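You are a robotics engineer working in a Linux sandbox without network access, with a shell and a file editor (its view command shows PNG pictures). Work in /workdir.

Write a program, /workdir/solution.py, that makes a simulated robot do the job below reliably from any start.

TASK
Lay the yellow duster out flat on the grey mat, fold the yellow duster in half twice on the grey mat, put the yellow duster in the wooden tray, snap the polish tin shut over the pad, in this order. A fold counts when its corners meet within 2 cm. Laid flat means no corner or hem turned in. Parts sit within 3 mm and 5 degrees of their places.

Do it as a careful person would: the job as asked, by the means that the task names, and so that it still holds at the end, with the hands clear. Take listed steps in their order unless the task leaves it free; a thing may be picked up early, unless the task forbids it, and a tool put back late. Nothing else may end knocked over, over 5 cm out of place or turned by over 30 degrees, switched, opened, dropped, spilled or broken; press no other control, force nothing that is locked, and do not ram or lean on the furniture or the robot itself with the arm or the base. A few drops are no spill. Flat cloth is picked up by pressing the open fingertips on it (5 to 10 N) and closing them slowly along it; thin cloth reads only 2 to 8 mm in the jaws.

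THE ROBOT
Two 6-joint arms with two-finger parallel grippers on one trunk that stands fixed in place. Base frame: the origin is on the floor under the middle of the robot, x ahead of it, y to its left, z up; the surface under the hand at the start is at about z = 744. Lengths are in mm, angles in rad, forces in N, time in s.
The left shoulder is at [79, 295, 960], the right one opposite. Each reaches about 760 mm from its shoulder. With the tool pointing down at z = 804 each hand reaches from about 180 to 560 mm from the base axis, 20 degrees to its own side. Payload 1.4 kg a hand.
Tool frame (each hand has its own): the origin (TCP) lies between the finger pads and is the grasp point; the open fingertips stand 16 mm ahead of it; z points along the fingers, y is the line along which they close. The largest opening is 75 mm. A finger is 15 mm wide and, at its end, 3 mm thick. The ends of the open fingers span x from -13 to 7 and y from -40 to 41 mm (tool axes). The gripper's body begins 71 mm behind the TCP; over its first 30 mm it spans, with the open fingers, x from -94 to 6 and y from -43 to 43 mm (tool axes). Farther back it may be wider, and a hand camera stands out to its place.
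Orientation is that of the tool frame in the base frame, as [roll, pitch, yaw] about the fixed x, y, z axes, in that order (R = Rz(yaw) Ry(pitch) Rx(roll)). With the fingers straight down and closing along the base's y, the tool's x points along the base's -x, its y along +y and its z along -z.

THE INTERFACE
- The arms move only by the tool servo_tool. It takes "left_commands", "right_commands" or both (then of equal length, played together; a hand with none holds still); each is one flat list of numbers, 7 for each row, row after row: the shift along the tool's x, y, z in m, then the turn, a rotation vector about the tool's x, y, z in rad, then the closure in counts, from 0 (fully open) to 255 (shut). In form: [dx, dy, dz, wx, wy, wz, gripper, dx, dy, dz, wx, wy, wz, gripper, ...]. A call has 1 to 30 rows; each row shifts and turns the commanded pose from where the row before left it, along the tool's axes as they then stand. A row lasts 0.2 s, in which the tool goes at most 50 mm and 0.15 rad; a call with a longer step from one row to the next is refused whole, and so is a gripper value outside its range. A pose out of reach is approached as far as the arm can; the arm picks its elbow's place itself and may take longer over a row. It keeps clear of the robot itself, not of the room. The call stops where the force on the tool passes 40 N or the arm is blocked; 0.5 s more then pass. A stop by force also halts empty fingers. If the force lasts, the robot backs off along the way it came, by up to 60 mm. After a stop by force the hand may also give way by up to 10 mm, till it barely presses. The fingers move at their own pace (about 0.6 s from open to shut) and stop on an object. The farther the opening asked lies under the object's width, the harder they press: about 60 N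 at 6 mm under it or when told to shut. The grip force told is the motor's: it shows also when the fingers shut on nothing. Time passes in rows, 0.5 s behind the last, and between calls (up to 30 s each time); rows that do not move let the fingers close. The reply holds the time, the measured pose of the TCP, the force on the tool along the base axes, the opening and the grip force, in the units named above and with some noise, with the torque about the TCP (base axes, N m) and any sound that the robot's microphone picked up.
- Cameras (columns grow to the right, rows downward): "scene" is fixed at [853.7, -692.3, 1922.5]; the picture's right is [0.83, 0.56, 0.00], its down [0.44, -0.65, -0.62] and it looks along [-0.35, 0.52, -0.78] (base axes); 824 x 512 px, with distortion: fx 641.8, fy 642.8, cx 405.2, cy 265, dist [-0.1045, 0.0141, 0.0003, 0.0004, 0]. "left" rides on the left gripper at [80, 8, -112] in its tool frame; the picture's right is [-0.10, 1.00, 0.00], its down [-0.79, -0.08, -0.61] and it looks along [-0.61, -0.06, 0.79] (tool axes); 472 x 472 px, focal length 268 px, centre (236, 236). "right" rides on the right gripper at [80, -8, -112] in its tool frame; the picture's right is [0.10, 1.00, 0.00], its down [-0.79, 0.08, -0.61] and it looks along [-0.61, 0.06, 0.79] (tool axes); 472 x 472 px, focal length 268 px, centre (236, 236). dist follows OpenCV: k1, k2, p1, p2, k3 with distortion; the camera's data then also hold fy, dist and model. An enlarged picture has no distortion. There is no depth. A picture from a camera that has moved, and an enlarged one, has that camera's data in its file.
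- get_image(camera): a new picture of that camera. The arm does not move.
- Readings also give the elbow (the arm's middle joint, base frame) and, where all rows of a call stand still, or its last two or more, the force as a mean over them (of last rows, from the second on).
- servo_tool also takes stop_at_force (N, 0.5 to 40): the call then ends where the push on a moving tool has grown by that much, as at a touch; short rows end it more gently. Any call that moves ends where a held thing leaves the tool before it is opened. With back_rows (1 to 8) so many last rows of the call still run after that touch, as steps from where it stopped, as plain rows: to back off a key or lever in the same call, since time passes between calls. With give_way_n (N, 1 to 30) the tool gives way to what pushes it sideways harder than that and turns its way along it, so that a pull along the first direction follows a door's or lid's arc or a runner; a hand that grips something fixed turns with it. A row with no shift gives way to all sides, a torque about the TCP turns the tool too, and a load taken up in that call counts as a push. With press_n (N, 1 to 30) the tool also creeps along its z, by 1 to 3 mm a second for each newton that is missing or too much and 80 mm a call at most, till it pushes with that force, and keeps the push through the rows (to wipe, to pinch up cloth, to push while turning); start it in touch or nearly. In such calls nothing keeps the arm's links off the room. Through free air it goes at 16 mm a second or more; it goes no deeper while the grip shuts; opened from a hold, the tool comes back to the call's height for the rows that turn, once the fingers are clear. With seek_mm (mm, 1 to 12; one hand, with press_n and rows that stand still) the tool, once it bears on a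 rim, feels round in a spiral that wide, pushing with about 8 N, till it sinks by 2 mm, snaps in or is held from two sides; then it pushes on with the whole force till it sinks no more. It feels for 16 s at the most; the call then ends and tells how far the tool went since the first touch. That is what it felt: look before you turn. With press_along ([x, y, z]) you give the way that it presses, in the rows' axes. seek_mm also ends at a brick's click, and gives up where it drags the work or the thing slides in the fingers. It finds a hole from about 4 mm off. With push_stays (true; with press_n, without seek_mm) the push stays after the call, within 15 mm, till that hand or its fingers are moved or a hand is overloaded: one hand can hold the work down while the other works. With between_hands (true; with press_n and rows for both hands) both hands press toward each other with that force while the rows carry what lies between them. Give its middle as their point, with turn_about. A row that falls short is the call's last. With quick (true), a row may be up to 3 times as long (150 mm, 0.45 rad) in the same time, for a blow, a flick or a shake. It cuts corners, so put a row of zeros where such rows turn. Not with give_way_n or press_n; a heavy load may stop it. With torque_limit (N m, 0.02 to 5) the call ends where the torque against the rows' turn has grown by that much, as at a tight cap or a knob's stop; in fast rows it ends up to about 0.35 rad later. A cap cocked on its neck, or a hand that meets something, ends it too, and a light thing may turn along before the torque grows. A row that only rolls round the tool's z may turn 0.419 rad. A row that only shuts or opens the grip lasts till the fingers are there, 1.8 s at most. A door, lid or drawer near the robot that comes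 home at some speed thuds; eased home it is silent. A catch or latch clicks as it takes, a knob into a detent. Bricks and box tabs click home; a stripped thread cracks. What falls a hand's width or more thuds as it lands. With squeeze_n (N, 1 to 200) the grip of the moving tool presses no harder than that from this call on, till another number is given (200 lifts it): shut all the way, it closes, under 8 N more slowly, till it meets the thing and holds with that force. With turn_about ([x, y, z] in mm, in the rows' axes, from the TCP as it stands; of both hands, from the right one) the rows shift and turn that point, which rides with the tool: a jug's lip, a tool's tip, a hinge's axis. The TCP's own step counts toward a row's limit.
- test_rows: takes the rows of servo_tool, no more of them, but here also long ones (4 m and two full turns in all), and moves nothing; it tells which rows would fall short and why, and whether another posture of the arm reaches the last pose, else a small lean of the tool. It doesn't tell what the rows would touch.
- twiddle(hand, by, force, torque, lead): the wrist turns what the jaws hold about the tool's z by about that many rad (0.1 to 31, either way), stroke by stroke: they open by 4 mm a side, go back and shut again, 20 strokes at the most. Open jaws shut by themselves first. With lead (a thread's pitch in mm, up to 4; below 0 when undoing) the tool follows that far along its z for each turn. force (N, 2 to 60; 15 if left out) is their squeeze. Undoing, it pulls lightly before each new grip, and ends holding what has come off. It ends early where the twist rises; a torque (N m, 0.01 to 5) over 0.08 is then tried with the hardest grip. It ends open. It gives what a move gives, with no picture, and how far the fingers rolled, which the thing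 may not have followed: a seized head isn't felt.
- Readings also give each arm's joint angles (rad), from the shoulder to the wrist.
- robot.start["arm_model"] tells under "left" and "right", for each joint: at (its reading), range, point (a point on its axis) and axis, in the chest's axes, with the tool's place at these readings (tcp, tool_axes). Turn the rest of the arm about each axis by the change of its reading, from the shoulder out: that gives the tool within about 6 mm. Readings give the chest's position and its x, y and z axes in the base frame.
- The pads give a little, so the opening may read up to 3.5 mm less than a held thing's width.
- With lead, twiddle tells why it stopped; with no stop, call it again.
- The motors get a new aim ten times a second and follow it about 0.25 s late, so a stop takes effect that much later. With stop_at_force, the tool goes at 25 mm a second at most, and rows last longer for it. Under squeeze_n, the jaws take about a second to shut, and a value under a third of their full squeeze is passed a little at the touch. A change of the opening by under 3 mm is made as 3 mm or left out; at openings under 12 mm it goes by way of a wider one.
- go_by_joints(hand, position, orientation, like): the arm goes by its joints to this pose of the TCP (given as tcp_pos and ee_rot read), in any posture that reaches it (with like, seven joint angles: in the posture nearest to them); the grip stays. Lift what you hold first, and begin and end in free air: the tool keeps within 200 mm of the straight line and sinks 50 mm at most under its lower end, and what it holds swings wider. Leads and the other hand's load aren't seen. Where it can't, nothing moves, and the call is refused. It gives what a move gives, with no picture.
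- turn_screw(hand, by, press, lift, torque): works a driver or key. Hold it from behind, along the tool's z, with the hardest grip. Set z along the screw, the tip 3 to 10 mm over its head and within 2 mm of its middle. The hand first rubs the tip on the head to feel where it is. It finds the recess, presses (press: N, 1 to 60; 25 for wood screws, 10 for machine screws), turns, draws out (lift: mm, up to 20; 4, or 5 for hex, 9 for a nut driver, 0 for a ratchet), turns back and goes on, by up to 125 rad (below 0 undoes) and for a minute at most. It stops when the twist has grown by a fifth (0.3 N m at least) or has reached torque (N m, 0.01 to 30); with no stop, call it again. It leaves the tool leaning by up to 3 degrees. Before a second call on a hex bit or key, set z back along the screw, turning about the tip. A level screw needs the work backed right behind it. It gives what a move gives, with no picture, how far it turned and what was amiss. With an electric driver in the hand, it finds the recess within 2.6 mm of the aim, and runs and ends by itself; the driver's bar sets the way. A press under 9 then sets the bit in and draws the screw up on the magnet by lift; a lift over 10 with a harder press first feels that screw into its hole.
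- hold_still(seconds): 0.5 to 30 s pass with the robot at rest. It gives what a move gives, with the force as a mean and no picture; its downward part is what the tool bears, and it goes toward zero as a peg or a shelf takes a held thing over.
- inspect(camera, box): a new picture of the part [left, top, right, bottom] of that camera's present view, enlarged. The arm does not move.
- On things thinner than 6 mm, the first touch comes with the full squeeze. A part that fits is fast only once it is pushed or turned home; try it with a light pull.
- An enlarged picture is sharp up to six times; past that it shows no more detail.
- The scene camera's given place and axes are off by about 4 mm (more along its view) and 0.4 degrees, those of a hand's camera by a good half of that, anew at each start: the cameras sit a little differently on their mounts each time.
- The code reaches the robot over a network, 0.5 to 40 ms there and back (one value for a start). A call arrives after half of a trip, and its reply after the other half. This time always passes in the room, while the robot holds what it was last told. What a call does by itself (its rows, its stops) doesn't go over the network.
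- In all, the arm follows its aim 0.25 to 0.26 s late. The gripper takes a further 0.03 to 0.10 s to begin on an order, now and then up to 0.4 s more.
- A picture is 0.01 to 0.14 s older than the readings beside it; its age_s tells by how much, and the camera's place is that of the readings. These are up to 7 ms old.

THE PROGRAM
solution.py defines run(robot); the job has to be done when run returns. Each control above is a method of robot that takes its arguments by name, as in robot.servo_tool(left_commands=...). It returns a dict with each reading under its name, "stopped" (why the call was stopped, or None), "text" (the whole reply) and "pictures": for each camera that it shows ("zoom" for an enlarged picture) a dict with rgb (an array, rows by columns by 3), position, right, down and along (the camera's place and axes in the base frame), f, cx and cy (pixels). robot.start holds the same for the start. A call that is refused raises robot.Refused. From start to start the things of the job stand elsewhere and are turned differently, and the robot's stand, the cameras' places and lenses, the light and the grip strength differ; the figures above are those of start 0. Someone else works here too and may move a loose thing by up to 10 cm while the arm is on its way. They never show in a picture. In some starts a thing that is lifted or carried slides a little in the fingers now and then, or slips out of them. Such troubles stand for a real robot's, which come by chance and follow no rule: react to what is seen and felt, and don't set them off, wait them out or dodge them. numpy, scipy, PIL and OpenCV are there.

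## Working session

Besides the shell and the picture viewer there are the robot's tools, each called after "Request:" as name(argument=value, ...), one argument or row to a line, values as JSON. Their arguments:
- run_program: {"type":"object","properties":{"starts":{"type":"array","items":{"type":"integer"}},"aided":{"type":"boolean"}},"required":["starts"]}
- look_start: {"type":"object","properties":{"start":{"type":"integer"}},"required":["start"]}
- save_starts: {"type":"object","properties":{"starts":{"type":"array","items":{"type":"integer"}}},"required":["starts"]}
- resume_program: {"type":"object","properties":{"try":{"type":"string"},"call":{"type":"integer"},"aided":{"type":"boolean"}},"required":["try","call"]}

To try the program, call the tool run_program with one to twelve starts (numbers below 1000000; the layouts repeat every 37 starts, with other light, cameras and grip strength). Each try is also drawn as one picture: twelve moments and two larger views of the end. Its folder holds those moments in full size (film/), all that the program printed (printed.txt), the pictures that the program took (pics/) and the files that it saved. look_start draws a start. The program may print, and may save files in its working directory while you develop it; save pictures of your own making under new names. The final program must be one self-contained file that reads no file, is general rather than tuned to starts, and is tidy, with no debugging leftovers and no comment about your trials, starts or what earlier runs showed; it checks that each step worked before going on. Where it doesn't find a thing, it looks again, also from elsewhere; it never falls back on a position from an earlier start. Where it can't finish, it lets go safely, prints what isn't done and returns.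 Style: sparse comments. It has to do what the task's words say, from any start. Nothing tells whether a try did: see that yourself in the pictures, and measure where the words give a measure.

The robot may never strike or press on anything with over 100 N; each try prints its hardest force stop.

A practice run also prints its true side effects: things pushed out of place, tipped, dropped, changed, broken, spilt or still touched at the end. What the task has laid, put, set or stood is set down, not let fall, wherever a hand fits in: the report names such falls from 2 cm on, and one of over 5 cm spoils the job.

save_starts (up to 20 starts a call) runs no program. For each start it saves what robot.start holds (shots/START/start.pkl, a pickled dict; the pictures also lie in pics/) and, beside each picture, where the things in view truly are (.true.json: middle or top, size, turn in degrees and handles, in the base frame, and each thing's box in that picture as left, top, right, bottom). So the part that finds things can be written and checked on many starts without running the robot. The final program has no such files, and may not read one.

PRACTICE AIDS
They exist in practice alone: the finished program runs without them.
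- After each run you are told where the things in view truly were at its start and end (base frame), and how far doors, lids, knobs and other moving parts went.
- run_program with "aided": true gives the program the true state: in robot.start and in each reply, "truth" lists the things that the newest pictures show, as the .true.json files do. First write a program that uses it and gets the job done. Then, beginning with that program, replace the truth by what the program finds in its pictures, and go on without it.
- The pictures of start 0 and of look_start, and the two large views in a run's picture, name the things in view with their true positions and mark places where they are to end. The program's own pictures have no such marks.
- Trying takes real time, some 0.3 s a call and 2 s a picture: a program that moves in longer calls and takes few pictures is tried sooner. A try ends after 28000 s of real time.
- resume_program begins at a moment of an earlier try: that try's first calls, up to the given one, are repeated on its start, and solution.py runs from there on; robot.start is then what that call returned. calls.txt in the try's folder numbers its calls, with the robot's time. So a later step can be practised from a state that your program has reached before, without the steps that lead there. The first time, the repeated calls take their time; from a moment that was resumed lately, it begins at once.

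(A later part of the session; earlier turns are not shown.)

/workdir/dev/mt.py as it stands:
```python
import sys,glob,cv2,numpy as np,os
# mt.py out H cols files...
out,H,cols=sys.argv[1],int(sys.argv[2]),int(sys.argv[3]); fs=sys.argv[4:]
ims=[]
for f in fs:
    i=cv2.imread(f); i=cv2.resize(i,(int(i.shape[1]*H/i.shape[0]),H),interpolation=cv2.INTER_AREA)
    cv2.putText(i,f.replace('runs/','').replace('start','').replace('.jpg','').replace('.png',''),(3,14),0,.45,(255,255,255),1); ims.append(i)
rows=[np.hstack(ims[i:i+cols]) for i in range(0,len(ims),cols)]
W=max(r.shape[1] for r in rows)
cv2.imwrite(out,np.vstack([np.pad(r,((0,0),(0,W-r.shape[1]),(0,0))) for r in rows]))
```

View /workdir/view/a.jpg

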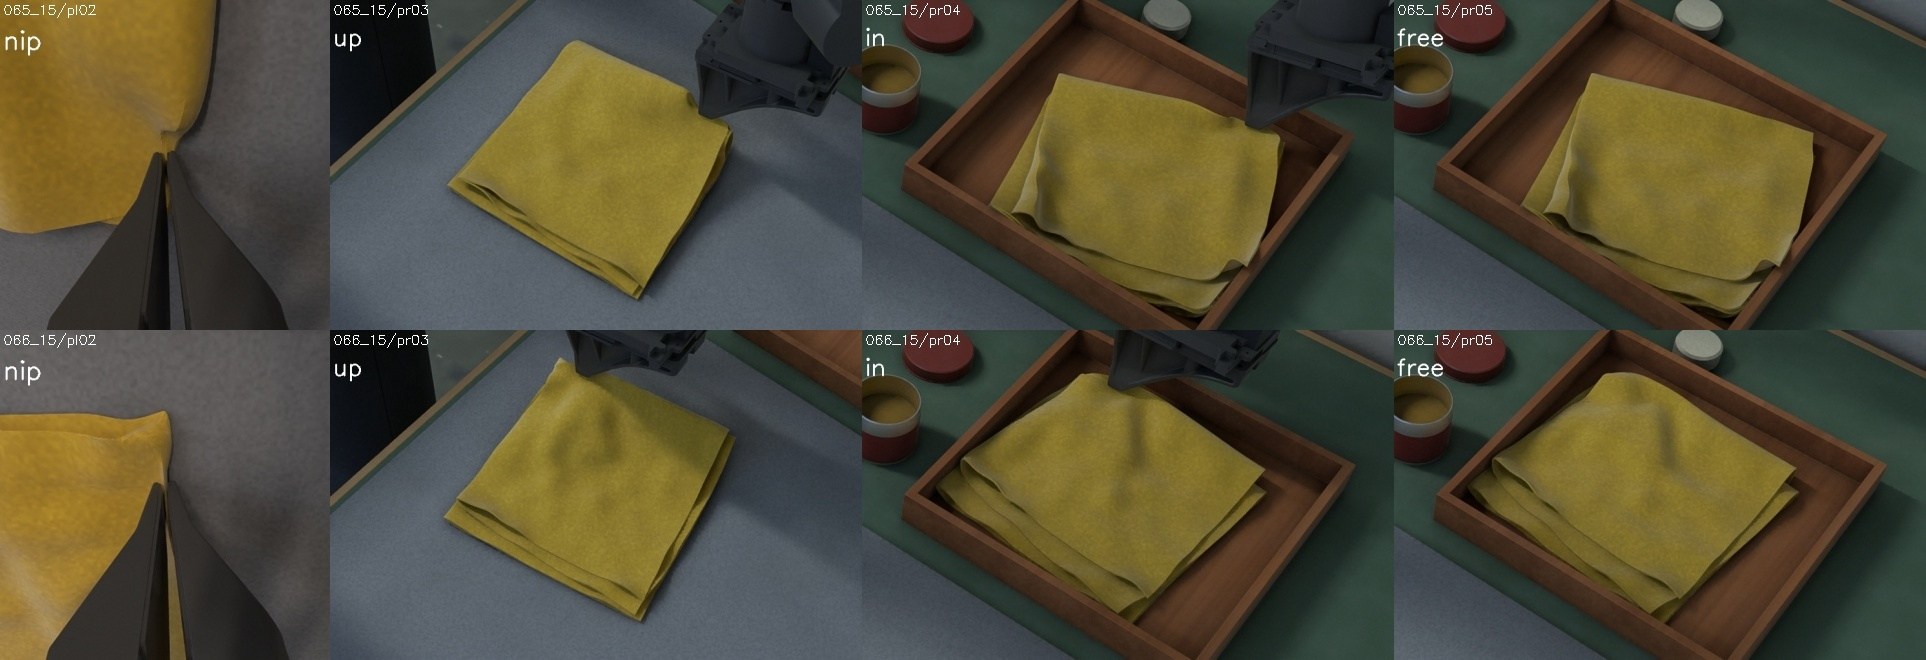

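```bash
cd /workdir; for r in 053 054 055 056 057 058 059 060 061 062; do echo "-- $r"; grep "^V \|STATE\|GAP\|NIP\|XX" runs/${r}_start15/log.txt | grep -v "STATE before" | cut -c1-120; done; ls runs/056_start15 runs/057_start15 | head -40 | tr '\n' ' '; ls dev/x1*.py; cat dev/x11.py | tail -32
```

```text
-- 053
-- 054
V {'bite': 22}
NIP left => 1.9 at [407.2  16.6] err [-1.3 -0.9 -2.4] att [ 0.4 -2.8  8.4]
STATE nipped [1, -1, 2] [-4, 0, 4] [0, 12, 8]  [ 2.  5. 14.  2.] all 15 top 775.0
STATE lifted [1, 0, 2] [-3, 0, 4] [1, 15, 8]  [ 2.  4. 16.  2.] all 17 top 800.0
STATE down [1, 1, 1] [-5, 2, 8] [16, 30, 7]  [ 2.  9. 33.  2.] all 35 top 792.0
GAP 1.9
STATE free [1, 1, 1] [-5, 2, 8] [15, 29, 7]  [ 2.  9. 32.  2.] all 34 top 764.0
-- 055
V {'bite': 12}
NIP left => 0.0 at [406.5  21.6] err [-0.4 -2.9 -2.7] att [ 0.4 -2.8  8.5]
NIP left => 0.0 at [406.5  21.6] err [-1.2 -1.7 -2.6] att [ 0.4 -2.8  8.5]
NIP left => 0.0 at [406.5  21.6] err [-0.4 -1.1 -2.5] att [ 0.4 -2.8  8.5]
-- 056
V {'bite': 48}
NIP left => 9.3 at [409.1   3.8] err [-0.7 -0.4 -2. ] att [ 0.4 -2.8  8.4]
STATE nipped [1, 0, 2] [-3, 0, 4] [0, 13, 8]  [ 2.  4. 14.  2.] all 15 top 770.0
STATE lifted [2, 1, 2] [-3, 1, 4] [0, 14, 8]  [ 3.  5. 14.  3.] all 16 top 807.0
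STATE down [0, 0, 3] [9, 14, -4] [32, 39, -11]  [ 3. 17. 35.  3.] all 52 top 785.0
GAP 5.9
STATE free [0, 0, 3] [9, 14, -4] [32, 39, -11]  [ 3. 17. 35.  3.] all 52 top 775.0
-- 057
V {'elev': 33, 'gap': 40, 'pin': 70, 'depth': 28}
XX clear 70.38
XX touch [-0.7 -0.7 -5.8] [0.  2.  2.9]
XX in [  7.4 -40.3   0.3] [-1.   4.5  4.9]
STATE in [1, 0, 2] [-4, 1, 3] [0, 6, 7] [ 504. -137.  745.]  [2. 5. 8. 2.] all 9 top 772.0
XX shut 7.8 [ 0.3 -1.7  3.4]
STATE shut [1, -1, 2] [-4, 0, 3] [0, 5, 6] [ 504. -136.  745.]  [2. 5. 7. 2.] all 8 top 771.0
STATE lifted [1, 1, 1] [-5, 6, 4] [-2, 14, 7] [ 505. -134.  745.]  [ 2.  9. 10.  2.] all 16 top 801.0
STATE down [1, 1, 2] [1, 18, 6] [12, 29, 7] [587. 177. 747.]  [ 2. 16. 16.  2.] all 33 top 782.0
GAP 3.4
STATE free [1, 0, 2] [1, 18, 6] [12, 29, 7] [587. 177. 747.]  [ 2. 16. 16.  2.] all 33 top 767.0
-- 058
V {'elev': 28, 'gap': 36, 'pin': 50, 'depth': 14}
XX clear 54.39
XX touch [-0.7 -1.3 -6.4] [-0.6  3.2  3.7]
XX in [  5.5 -26.9   0.6] [-1.6  1.1  1.4]
STATE in [1, 0, 2] [-3, 0, 3] [0, 6, 7] [ 504. -137.  745.]  [2. 4. 7. 2.] all 9 top 767.0
XX shut 2.2 [0.4 0.1 1.8]
STATE shut [1, 0, 2] [-3, -1, 3] [0, 5, 6] [ 505. -135.  745.]  [2. 4. 7. 2.] all 8 top 768.0
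STATE lifted [1, 1, 2] [-5, 3, 3] [-2, 9, 7] [ 505. -134.  745.]  [2. 6. 8. 2.] all 12 top 798.0
STATE down [1, 1, 1] [-2, 9, 6] [10, 25, 9] [573. 158. 747.]  [ 2. 10. 19.  2.] all 28 top 769.0
GAP 1.9
STATE free [1, 1, 1] [-2, 9, 6] [10, 25, 9] [573. 158. 747.]  [ 2. 10. 19.  2.] all 28 top 768.0
-- 059
V {'elev': 26, 'gap': 32, 'pin': 0, 'depth': 6, 'end': 92}
XX clear 413.3
XX touch [-1.1 -2.  -6.4] [-1.4  1.5  2.7]
XX in [  4.4 -18.7   0.4] [0.2 2.8 3.4]
STATE in [1, 0, 2] [-3, -1, 3] [0, 6, 6] [ 504. -137.  745.]  [2. 4. 7. 2.] all 9 top 760.0
XX shut 2.8 [0.4 0.1 2.4]
STATE shut [1, 0, 2] [-2, 7, 4] [1, 14, 6] [ 504. -137.  745.]  [2. 8. 8. 2.] all 15 top 765.0
STATE lifted [1, 0, 1] [-3, 13, 5] [0, 19, 6] [ 505. -135.  745.]  [1. 7. 7. 1.] all 20 top 793.0
STATE down [2, 0, 2] [2, 21, 4] [6, 24, 6] [591. 178. 747.]  [3. 5. 5. 3.] all 26 top 771.0
GAP 2.5
STATE free [2, 0, 2] [2, 21, 4] [6, 24, 6] [591. 178. 747.]  [3. 5. 5. 3.] all 26 top 769.0
-- 060
V {'elev': 33, 'gap': 13, 'pin': 0, 'depth': 18, 'end': 84, 'elev2': 65}
XX clear 416.02
XX touch [-0.6 -1.2 -6.2] [-1.2  2.3  3.1]
XX in [  6.  -31.1   0.4] [0.2 4.1 4.4]
STATE in [1, 0, 2] [-3, -1, 3] [0, 5, 6] [ 504. -137.  745.]  [2. 4. 7. 2.] all 8 top 771.0
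XX shut 0.0 [1.1 0.3 1.1]
STATE shut [1, 0, 2] [-3, -1, 3] [0, 5, 6] [ 504. -137.  745.]  [2. 4. 7. 2.] all 8 top 772.0
STATE lifted [1, 0, 2] [-3, 0, 3] [0, 6, 6] [ 504. -137.  745.]  [2. 4. 7. 2.] all 9 top 760.0
STATE down [1, 0, 2] [-3, 0, 3] [0, 6, 6] [ 504. -137.  745.]  [2. 4. 7. 2.] all 9 top 760.0
GAP 0.0
STATE free [1, 0, 2] [-3, 0, 3] [0, 6, 6] [ 504. -137.  745.]  [2. 4. 7. 2.] all 9 top 760.0
-- 061
V {'bite': 22, 'D': 32, 'up': 12, 'down': 3}
XX nose -3.92
NIP left => 6.5 at [407.8  12.7] err [ 0.2 -1.2 -1.1] att [ 0.4 -2.8  8.4]
STATE back [1, 0, 2] [-4, 0, 4] [-1, 9, 8] [ 505. -137.  745.]  [ 2.  5. 11.  2.] all 12 top 778.0
XX nose nan
STATE let [1, 0, 2] [-4, 0, 4] [-1, 9, 7] [ 505. -137.  745.]  [ 2.  5. 11.  2.] all 12 top 779.0
-- 062
V {'bite': 22, 'tug': 1, 'g': 28, 'ix': 35, 'iy': 12, 'up': 18}
XX nose -4.13
NIP left => 6.2 at [407.8  12.5] err [-0.2 -1.7 -0.9] att [ 0.4 -2.8  8.4]
STATE nipped [1, 0, 2] [-4, 0, 4] [0, 11, 8] [ 504. -136.  745.]  [ 2.  5. 13.  2.] all 14 top 762.0
STATE free [1, 0, 2] [-5, 1, 9] [21, 30, 2] [578. 168. 747.]  [ 2.  9. 36.  2.] all 40 top 765.0
NIP left => 1.6 at [562.1 227.1] err [-0.9  0.1  0.7] att [-0.  -8.6 -0.2]
STATE pinched [0, -1, 1] [-8, 1, 10] [16, 31, 14] [579. 175. 747.]  [ 1. 12. 37.  1.] all 38 top 779.0
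STATE up [1, -1, 1] [-6, 1, 8] [15, 37, 9] [580. 175. 747.]  [ 2. 10. 41.  2.] all 42 top 779.0
STATE pulled [1, 0, 1] [-5, 2, 11] [-3, 13, 14] [580. 174. 747.]  [ 1. 11. 11.  1.] all 19 top 776.0
STATE tugged [1, -1, 2] [-4, 1, 7] [-9, 0, 7] [580. 173. 747.]  [2. 5. 5. 2.] all 11 top 769.0
runs/056_start15: calib.txt calls.txt film film.png log.txt o01.pkl pics pl02.jpg pl03.jpg pl04.jpg pl05.jpg printed.txt solution.py v01.jpg v06.jpg  runs/057_start15: calib.txt calls.txt film film.png log.txt o01.pkl pics pl02.jpg pl03.jpg pl06.jpg pr04.jpg pr05.jpg printed.txt solution.py v01.jpg v07.jpg dev/x1.py
dev/x10.py
dev/x11.py
dev/x12.py
dev/x13.py
dev/x14.py
dev/x15.py
    tray=Frame(b.mat.world((15,395)),b.mat.yaw)
    middle,along=pack.middle(LEFT_EDGE); K=Frame(middle,pack.yaw)
    def spade(frame,y,h,elev,gap):
        R=turn(at(frame.x,0)*(elev-np.pi/2))@tool(frame.yaw)
        return at(frame.world((V.get('x',-3),y)),MAT_Z+h)-R[:,1]*(gap/2+3),R,closure(gap)
    e,g=np.radians(V['elev']),V['gap']
    rig.go({LEFT:[spade(K,90,160,e+.3,g),spade(K,20,45,e,g)]})
    if V['pin']:
        R=turn(at(K.x,0)*0.45)@tool(K.yaw); spot=K.world((0,-V['pin']))
        rig.go({RIGHT:[(at(spot-20*K.y,MAT_Z+120),R,closure(2)),(at(spot,MAT_Z+22),R,None)]})
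        b.touch(RIGHT); b.press(RIGHT,force=10,push_stays=True)
    note('XX clear',clearance({h:rig.pose(h) for h in HANDS}))
    rig.go({LEFT:spade(K,14,8,e,g)},step=20)
    b.touch(LEFT,5); note('XX touch',rig.tip(LEFT)-spade(K,14,0,e,g)[0],rig.force(LEFT))
    start=rig.tip(LEFT)
    b.press(LEFT,(start-at(K.y,0)*(14+V['depth']),None,None),rows=10,force=V.get('f',4))
    note('XX in',rig.tip(LEFT)-start,rig.force(LEFT)); peek(rig,LEFT,'in',half=120); state('in',F)
    R=rig.pose(LEFT)[1]
    rig.move({LEFT:(rig.tip(LEFT)+R[:,1]*(g/2-2)+3*UP,None,SHUT)},rows=6,rest=2)
    note('XX shut',rig.gap(LEFT),rig.force(LEFT)); peek(rig,LEFT,'shut',half=120); state('shut',F)
    if V['pin']: rig.go({RIGHT:[(rig.tip(RIGHT)+20*UP,None,None),(rig.tip(RIGHT)+vec(0,-60,120),None,None)]})
    rig.go({LEFT:(rig.tip(LEFT)+45*UP,None,None)})
    side(rig,'lifted'); state('lifted',F)
    e2=np.radians(V.get('elev2',55)); 
    stops=[(-165,55),(-120,75),(-70,72),(-10,52),(35,36),(V.get('end',80),10)]
    rig.go({LEFT:[(*spade(tray,y,h,e2,0)[:2],None) for y,h in stops]},step=30)
    side(rig,'down'); state('down',F); note('GAP',rig.gap(LEFT))
    R=rig.pose(LEFT)[1]
    rig.move({LEFT:(rig.tip(LEFT)-R[:,1]*6,None,closure(18))},rows=3)
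    hands.withdraw([LEFT])
    peek(rig,LEFT,'free',at(tray.world((0,90)),750),half=150); state('free',F)
    closeup(d,Outline(b.mat,[b.scene_view()]))
```

```bash
cd /workdir; python3 dev/mt.py view/a.jpg 400 4 runs/057_start15/pl02.jpg runs/057_start15/pl03.jpg runs/057_start15/pr04.jpg runs/057_start15/pr05.jpg runs/059_start15/pl02.jpg runs/059_start15/pl03.jpg runs/059_start15/pr04.jpg runs/059_start15/pr05.jpg runs/056_start15/pl0[2-5].jpg
```

```text
(no output)
```

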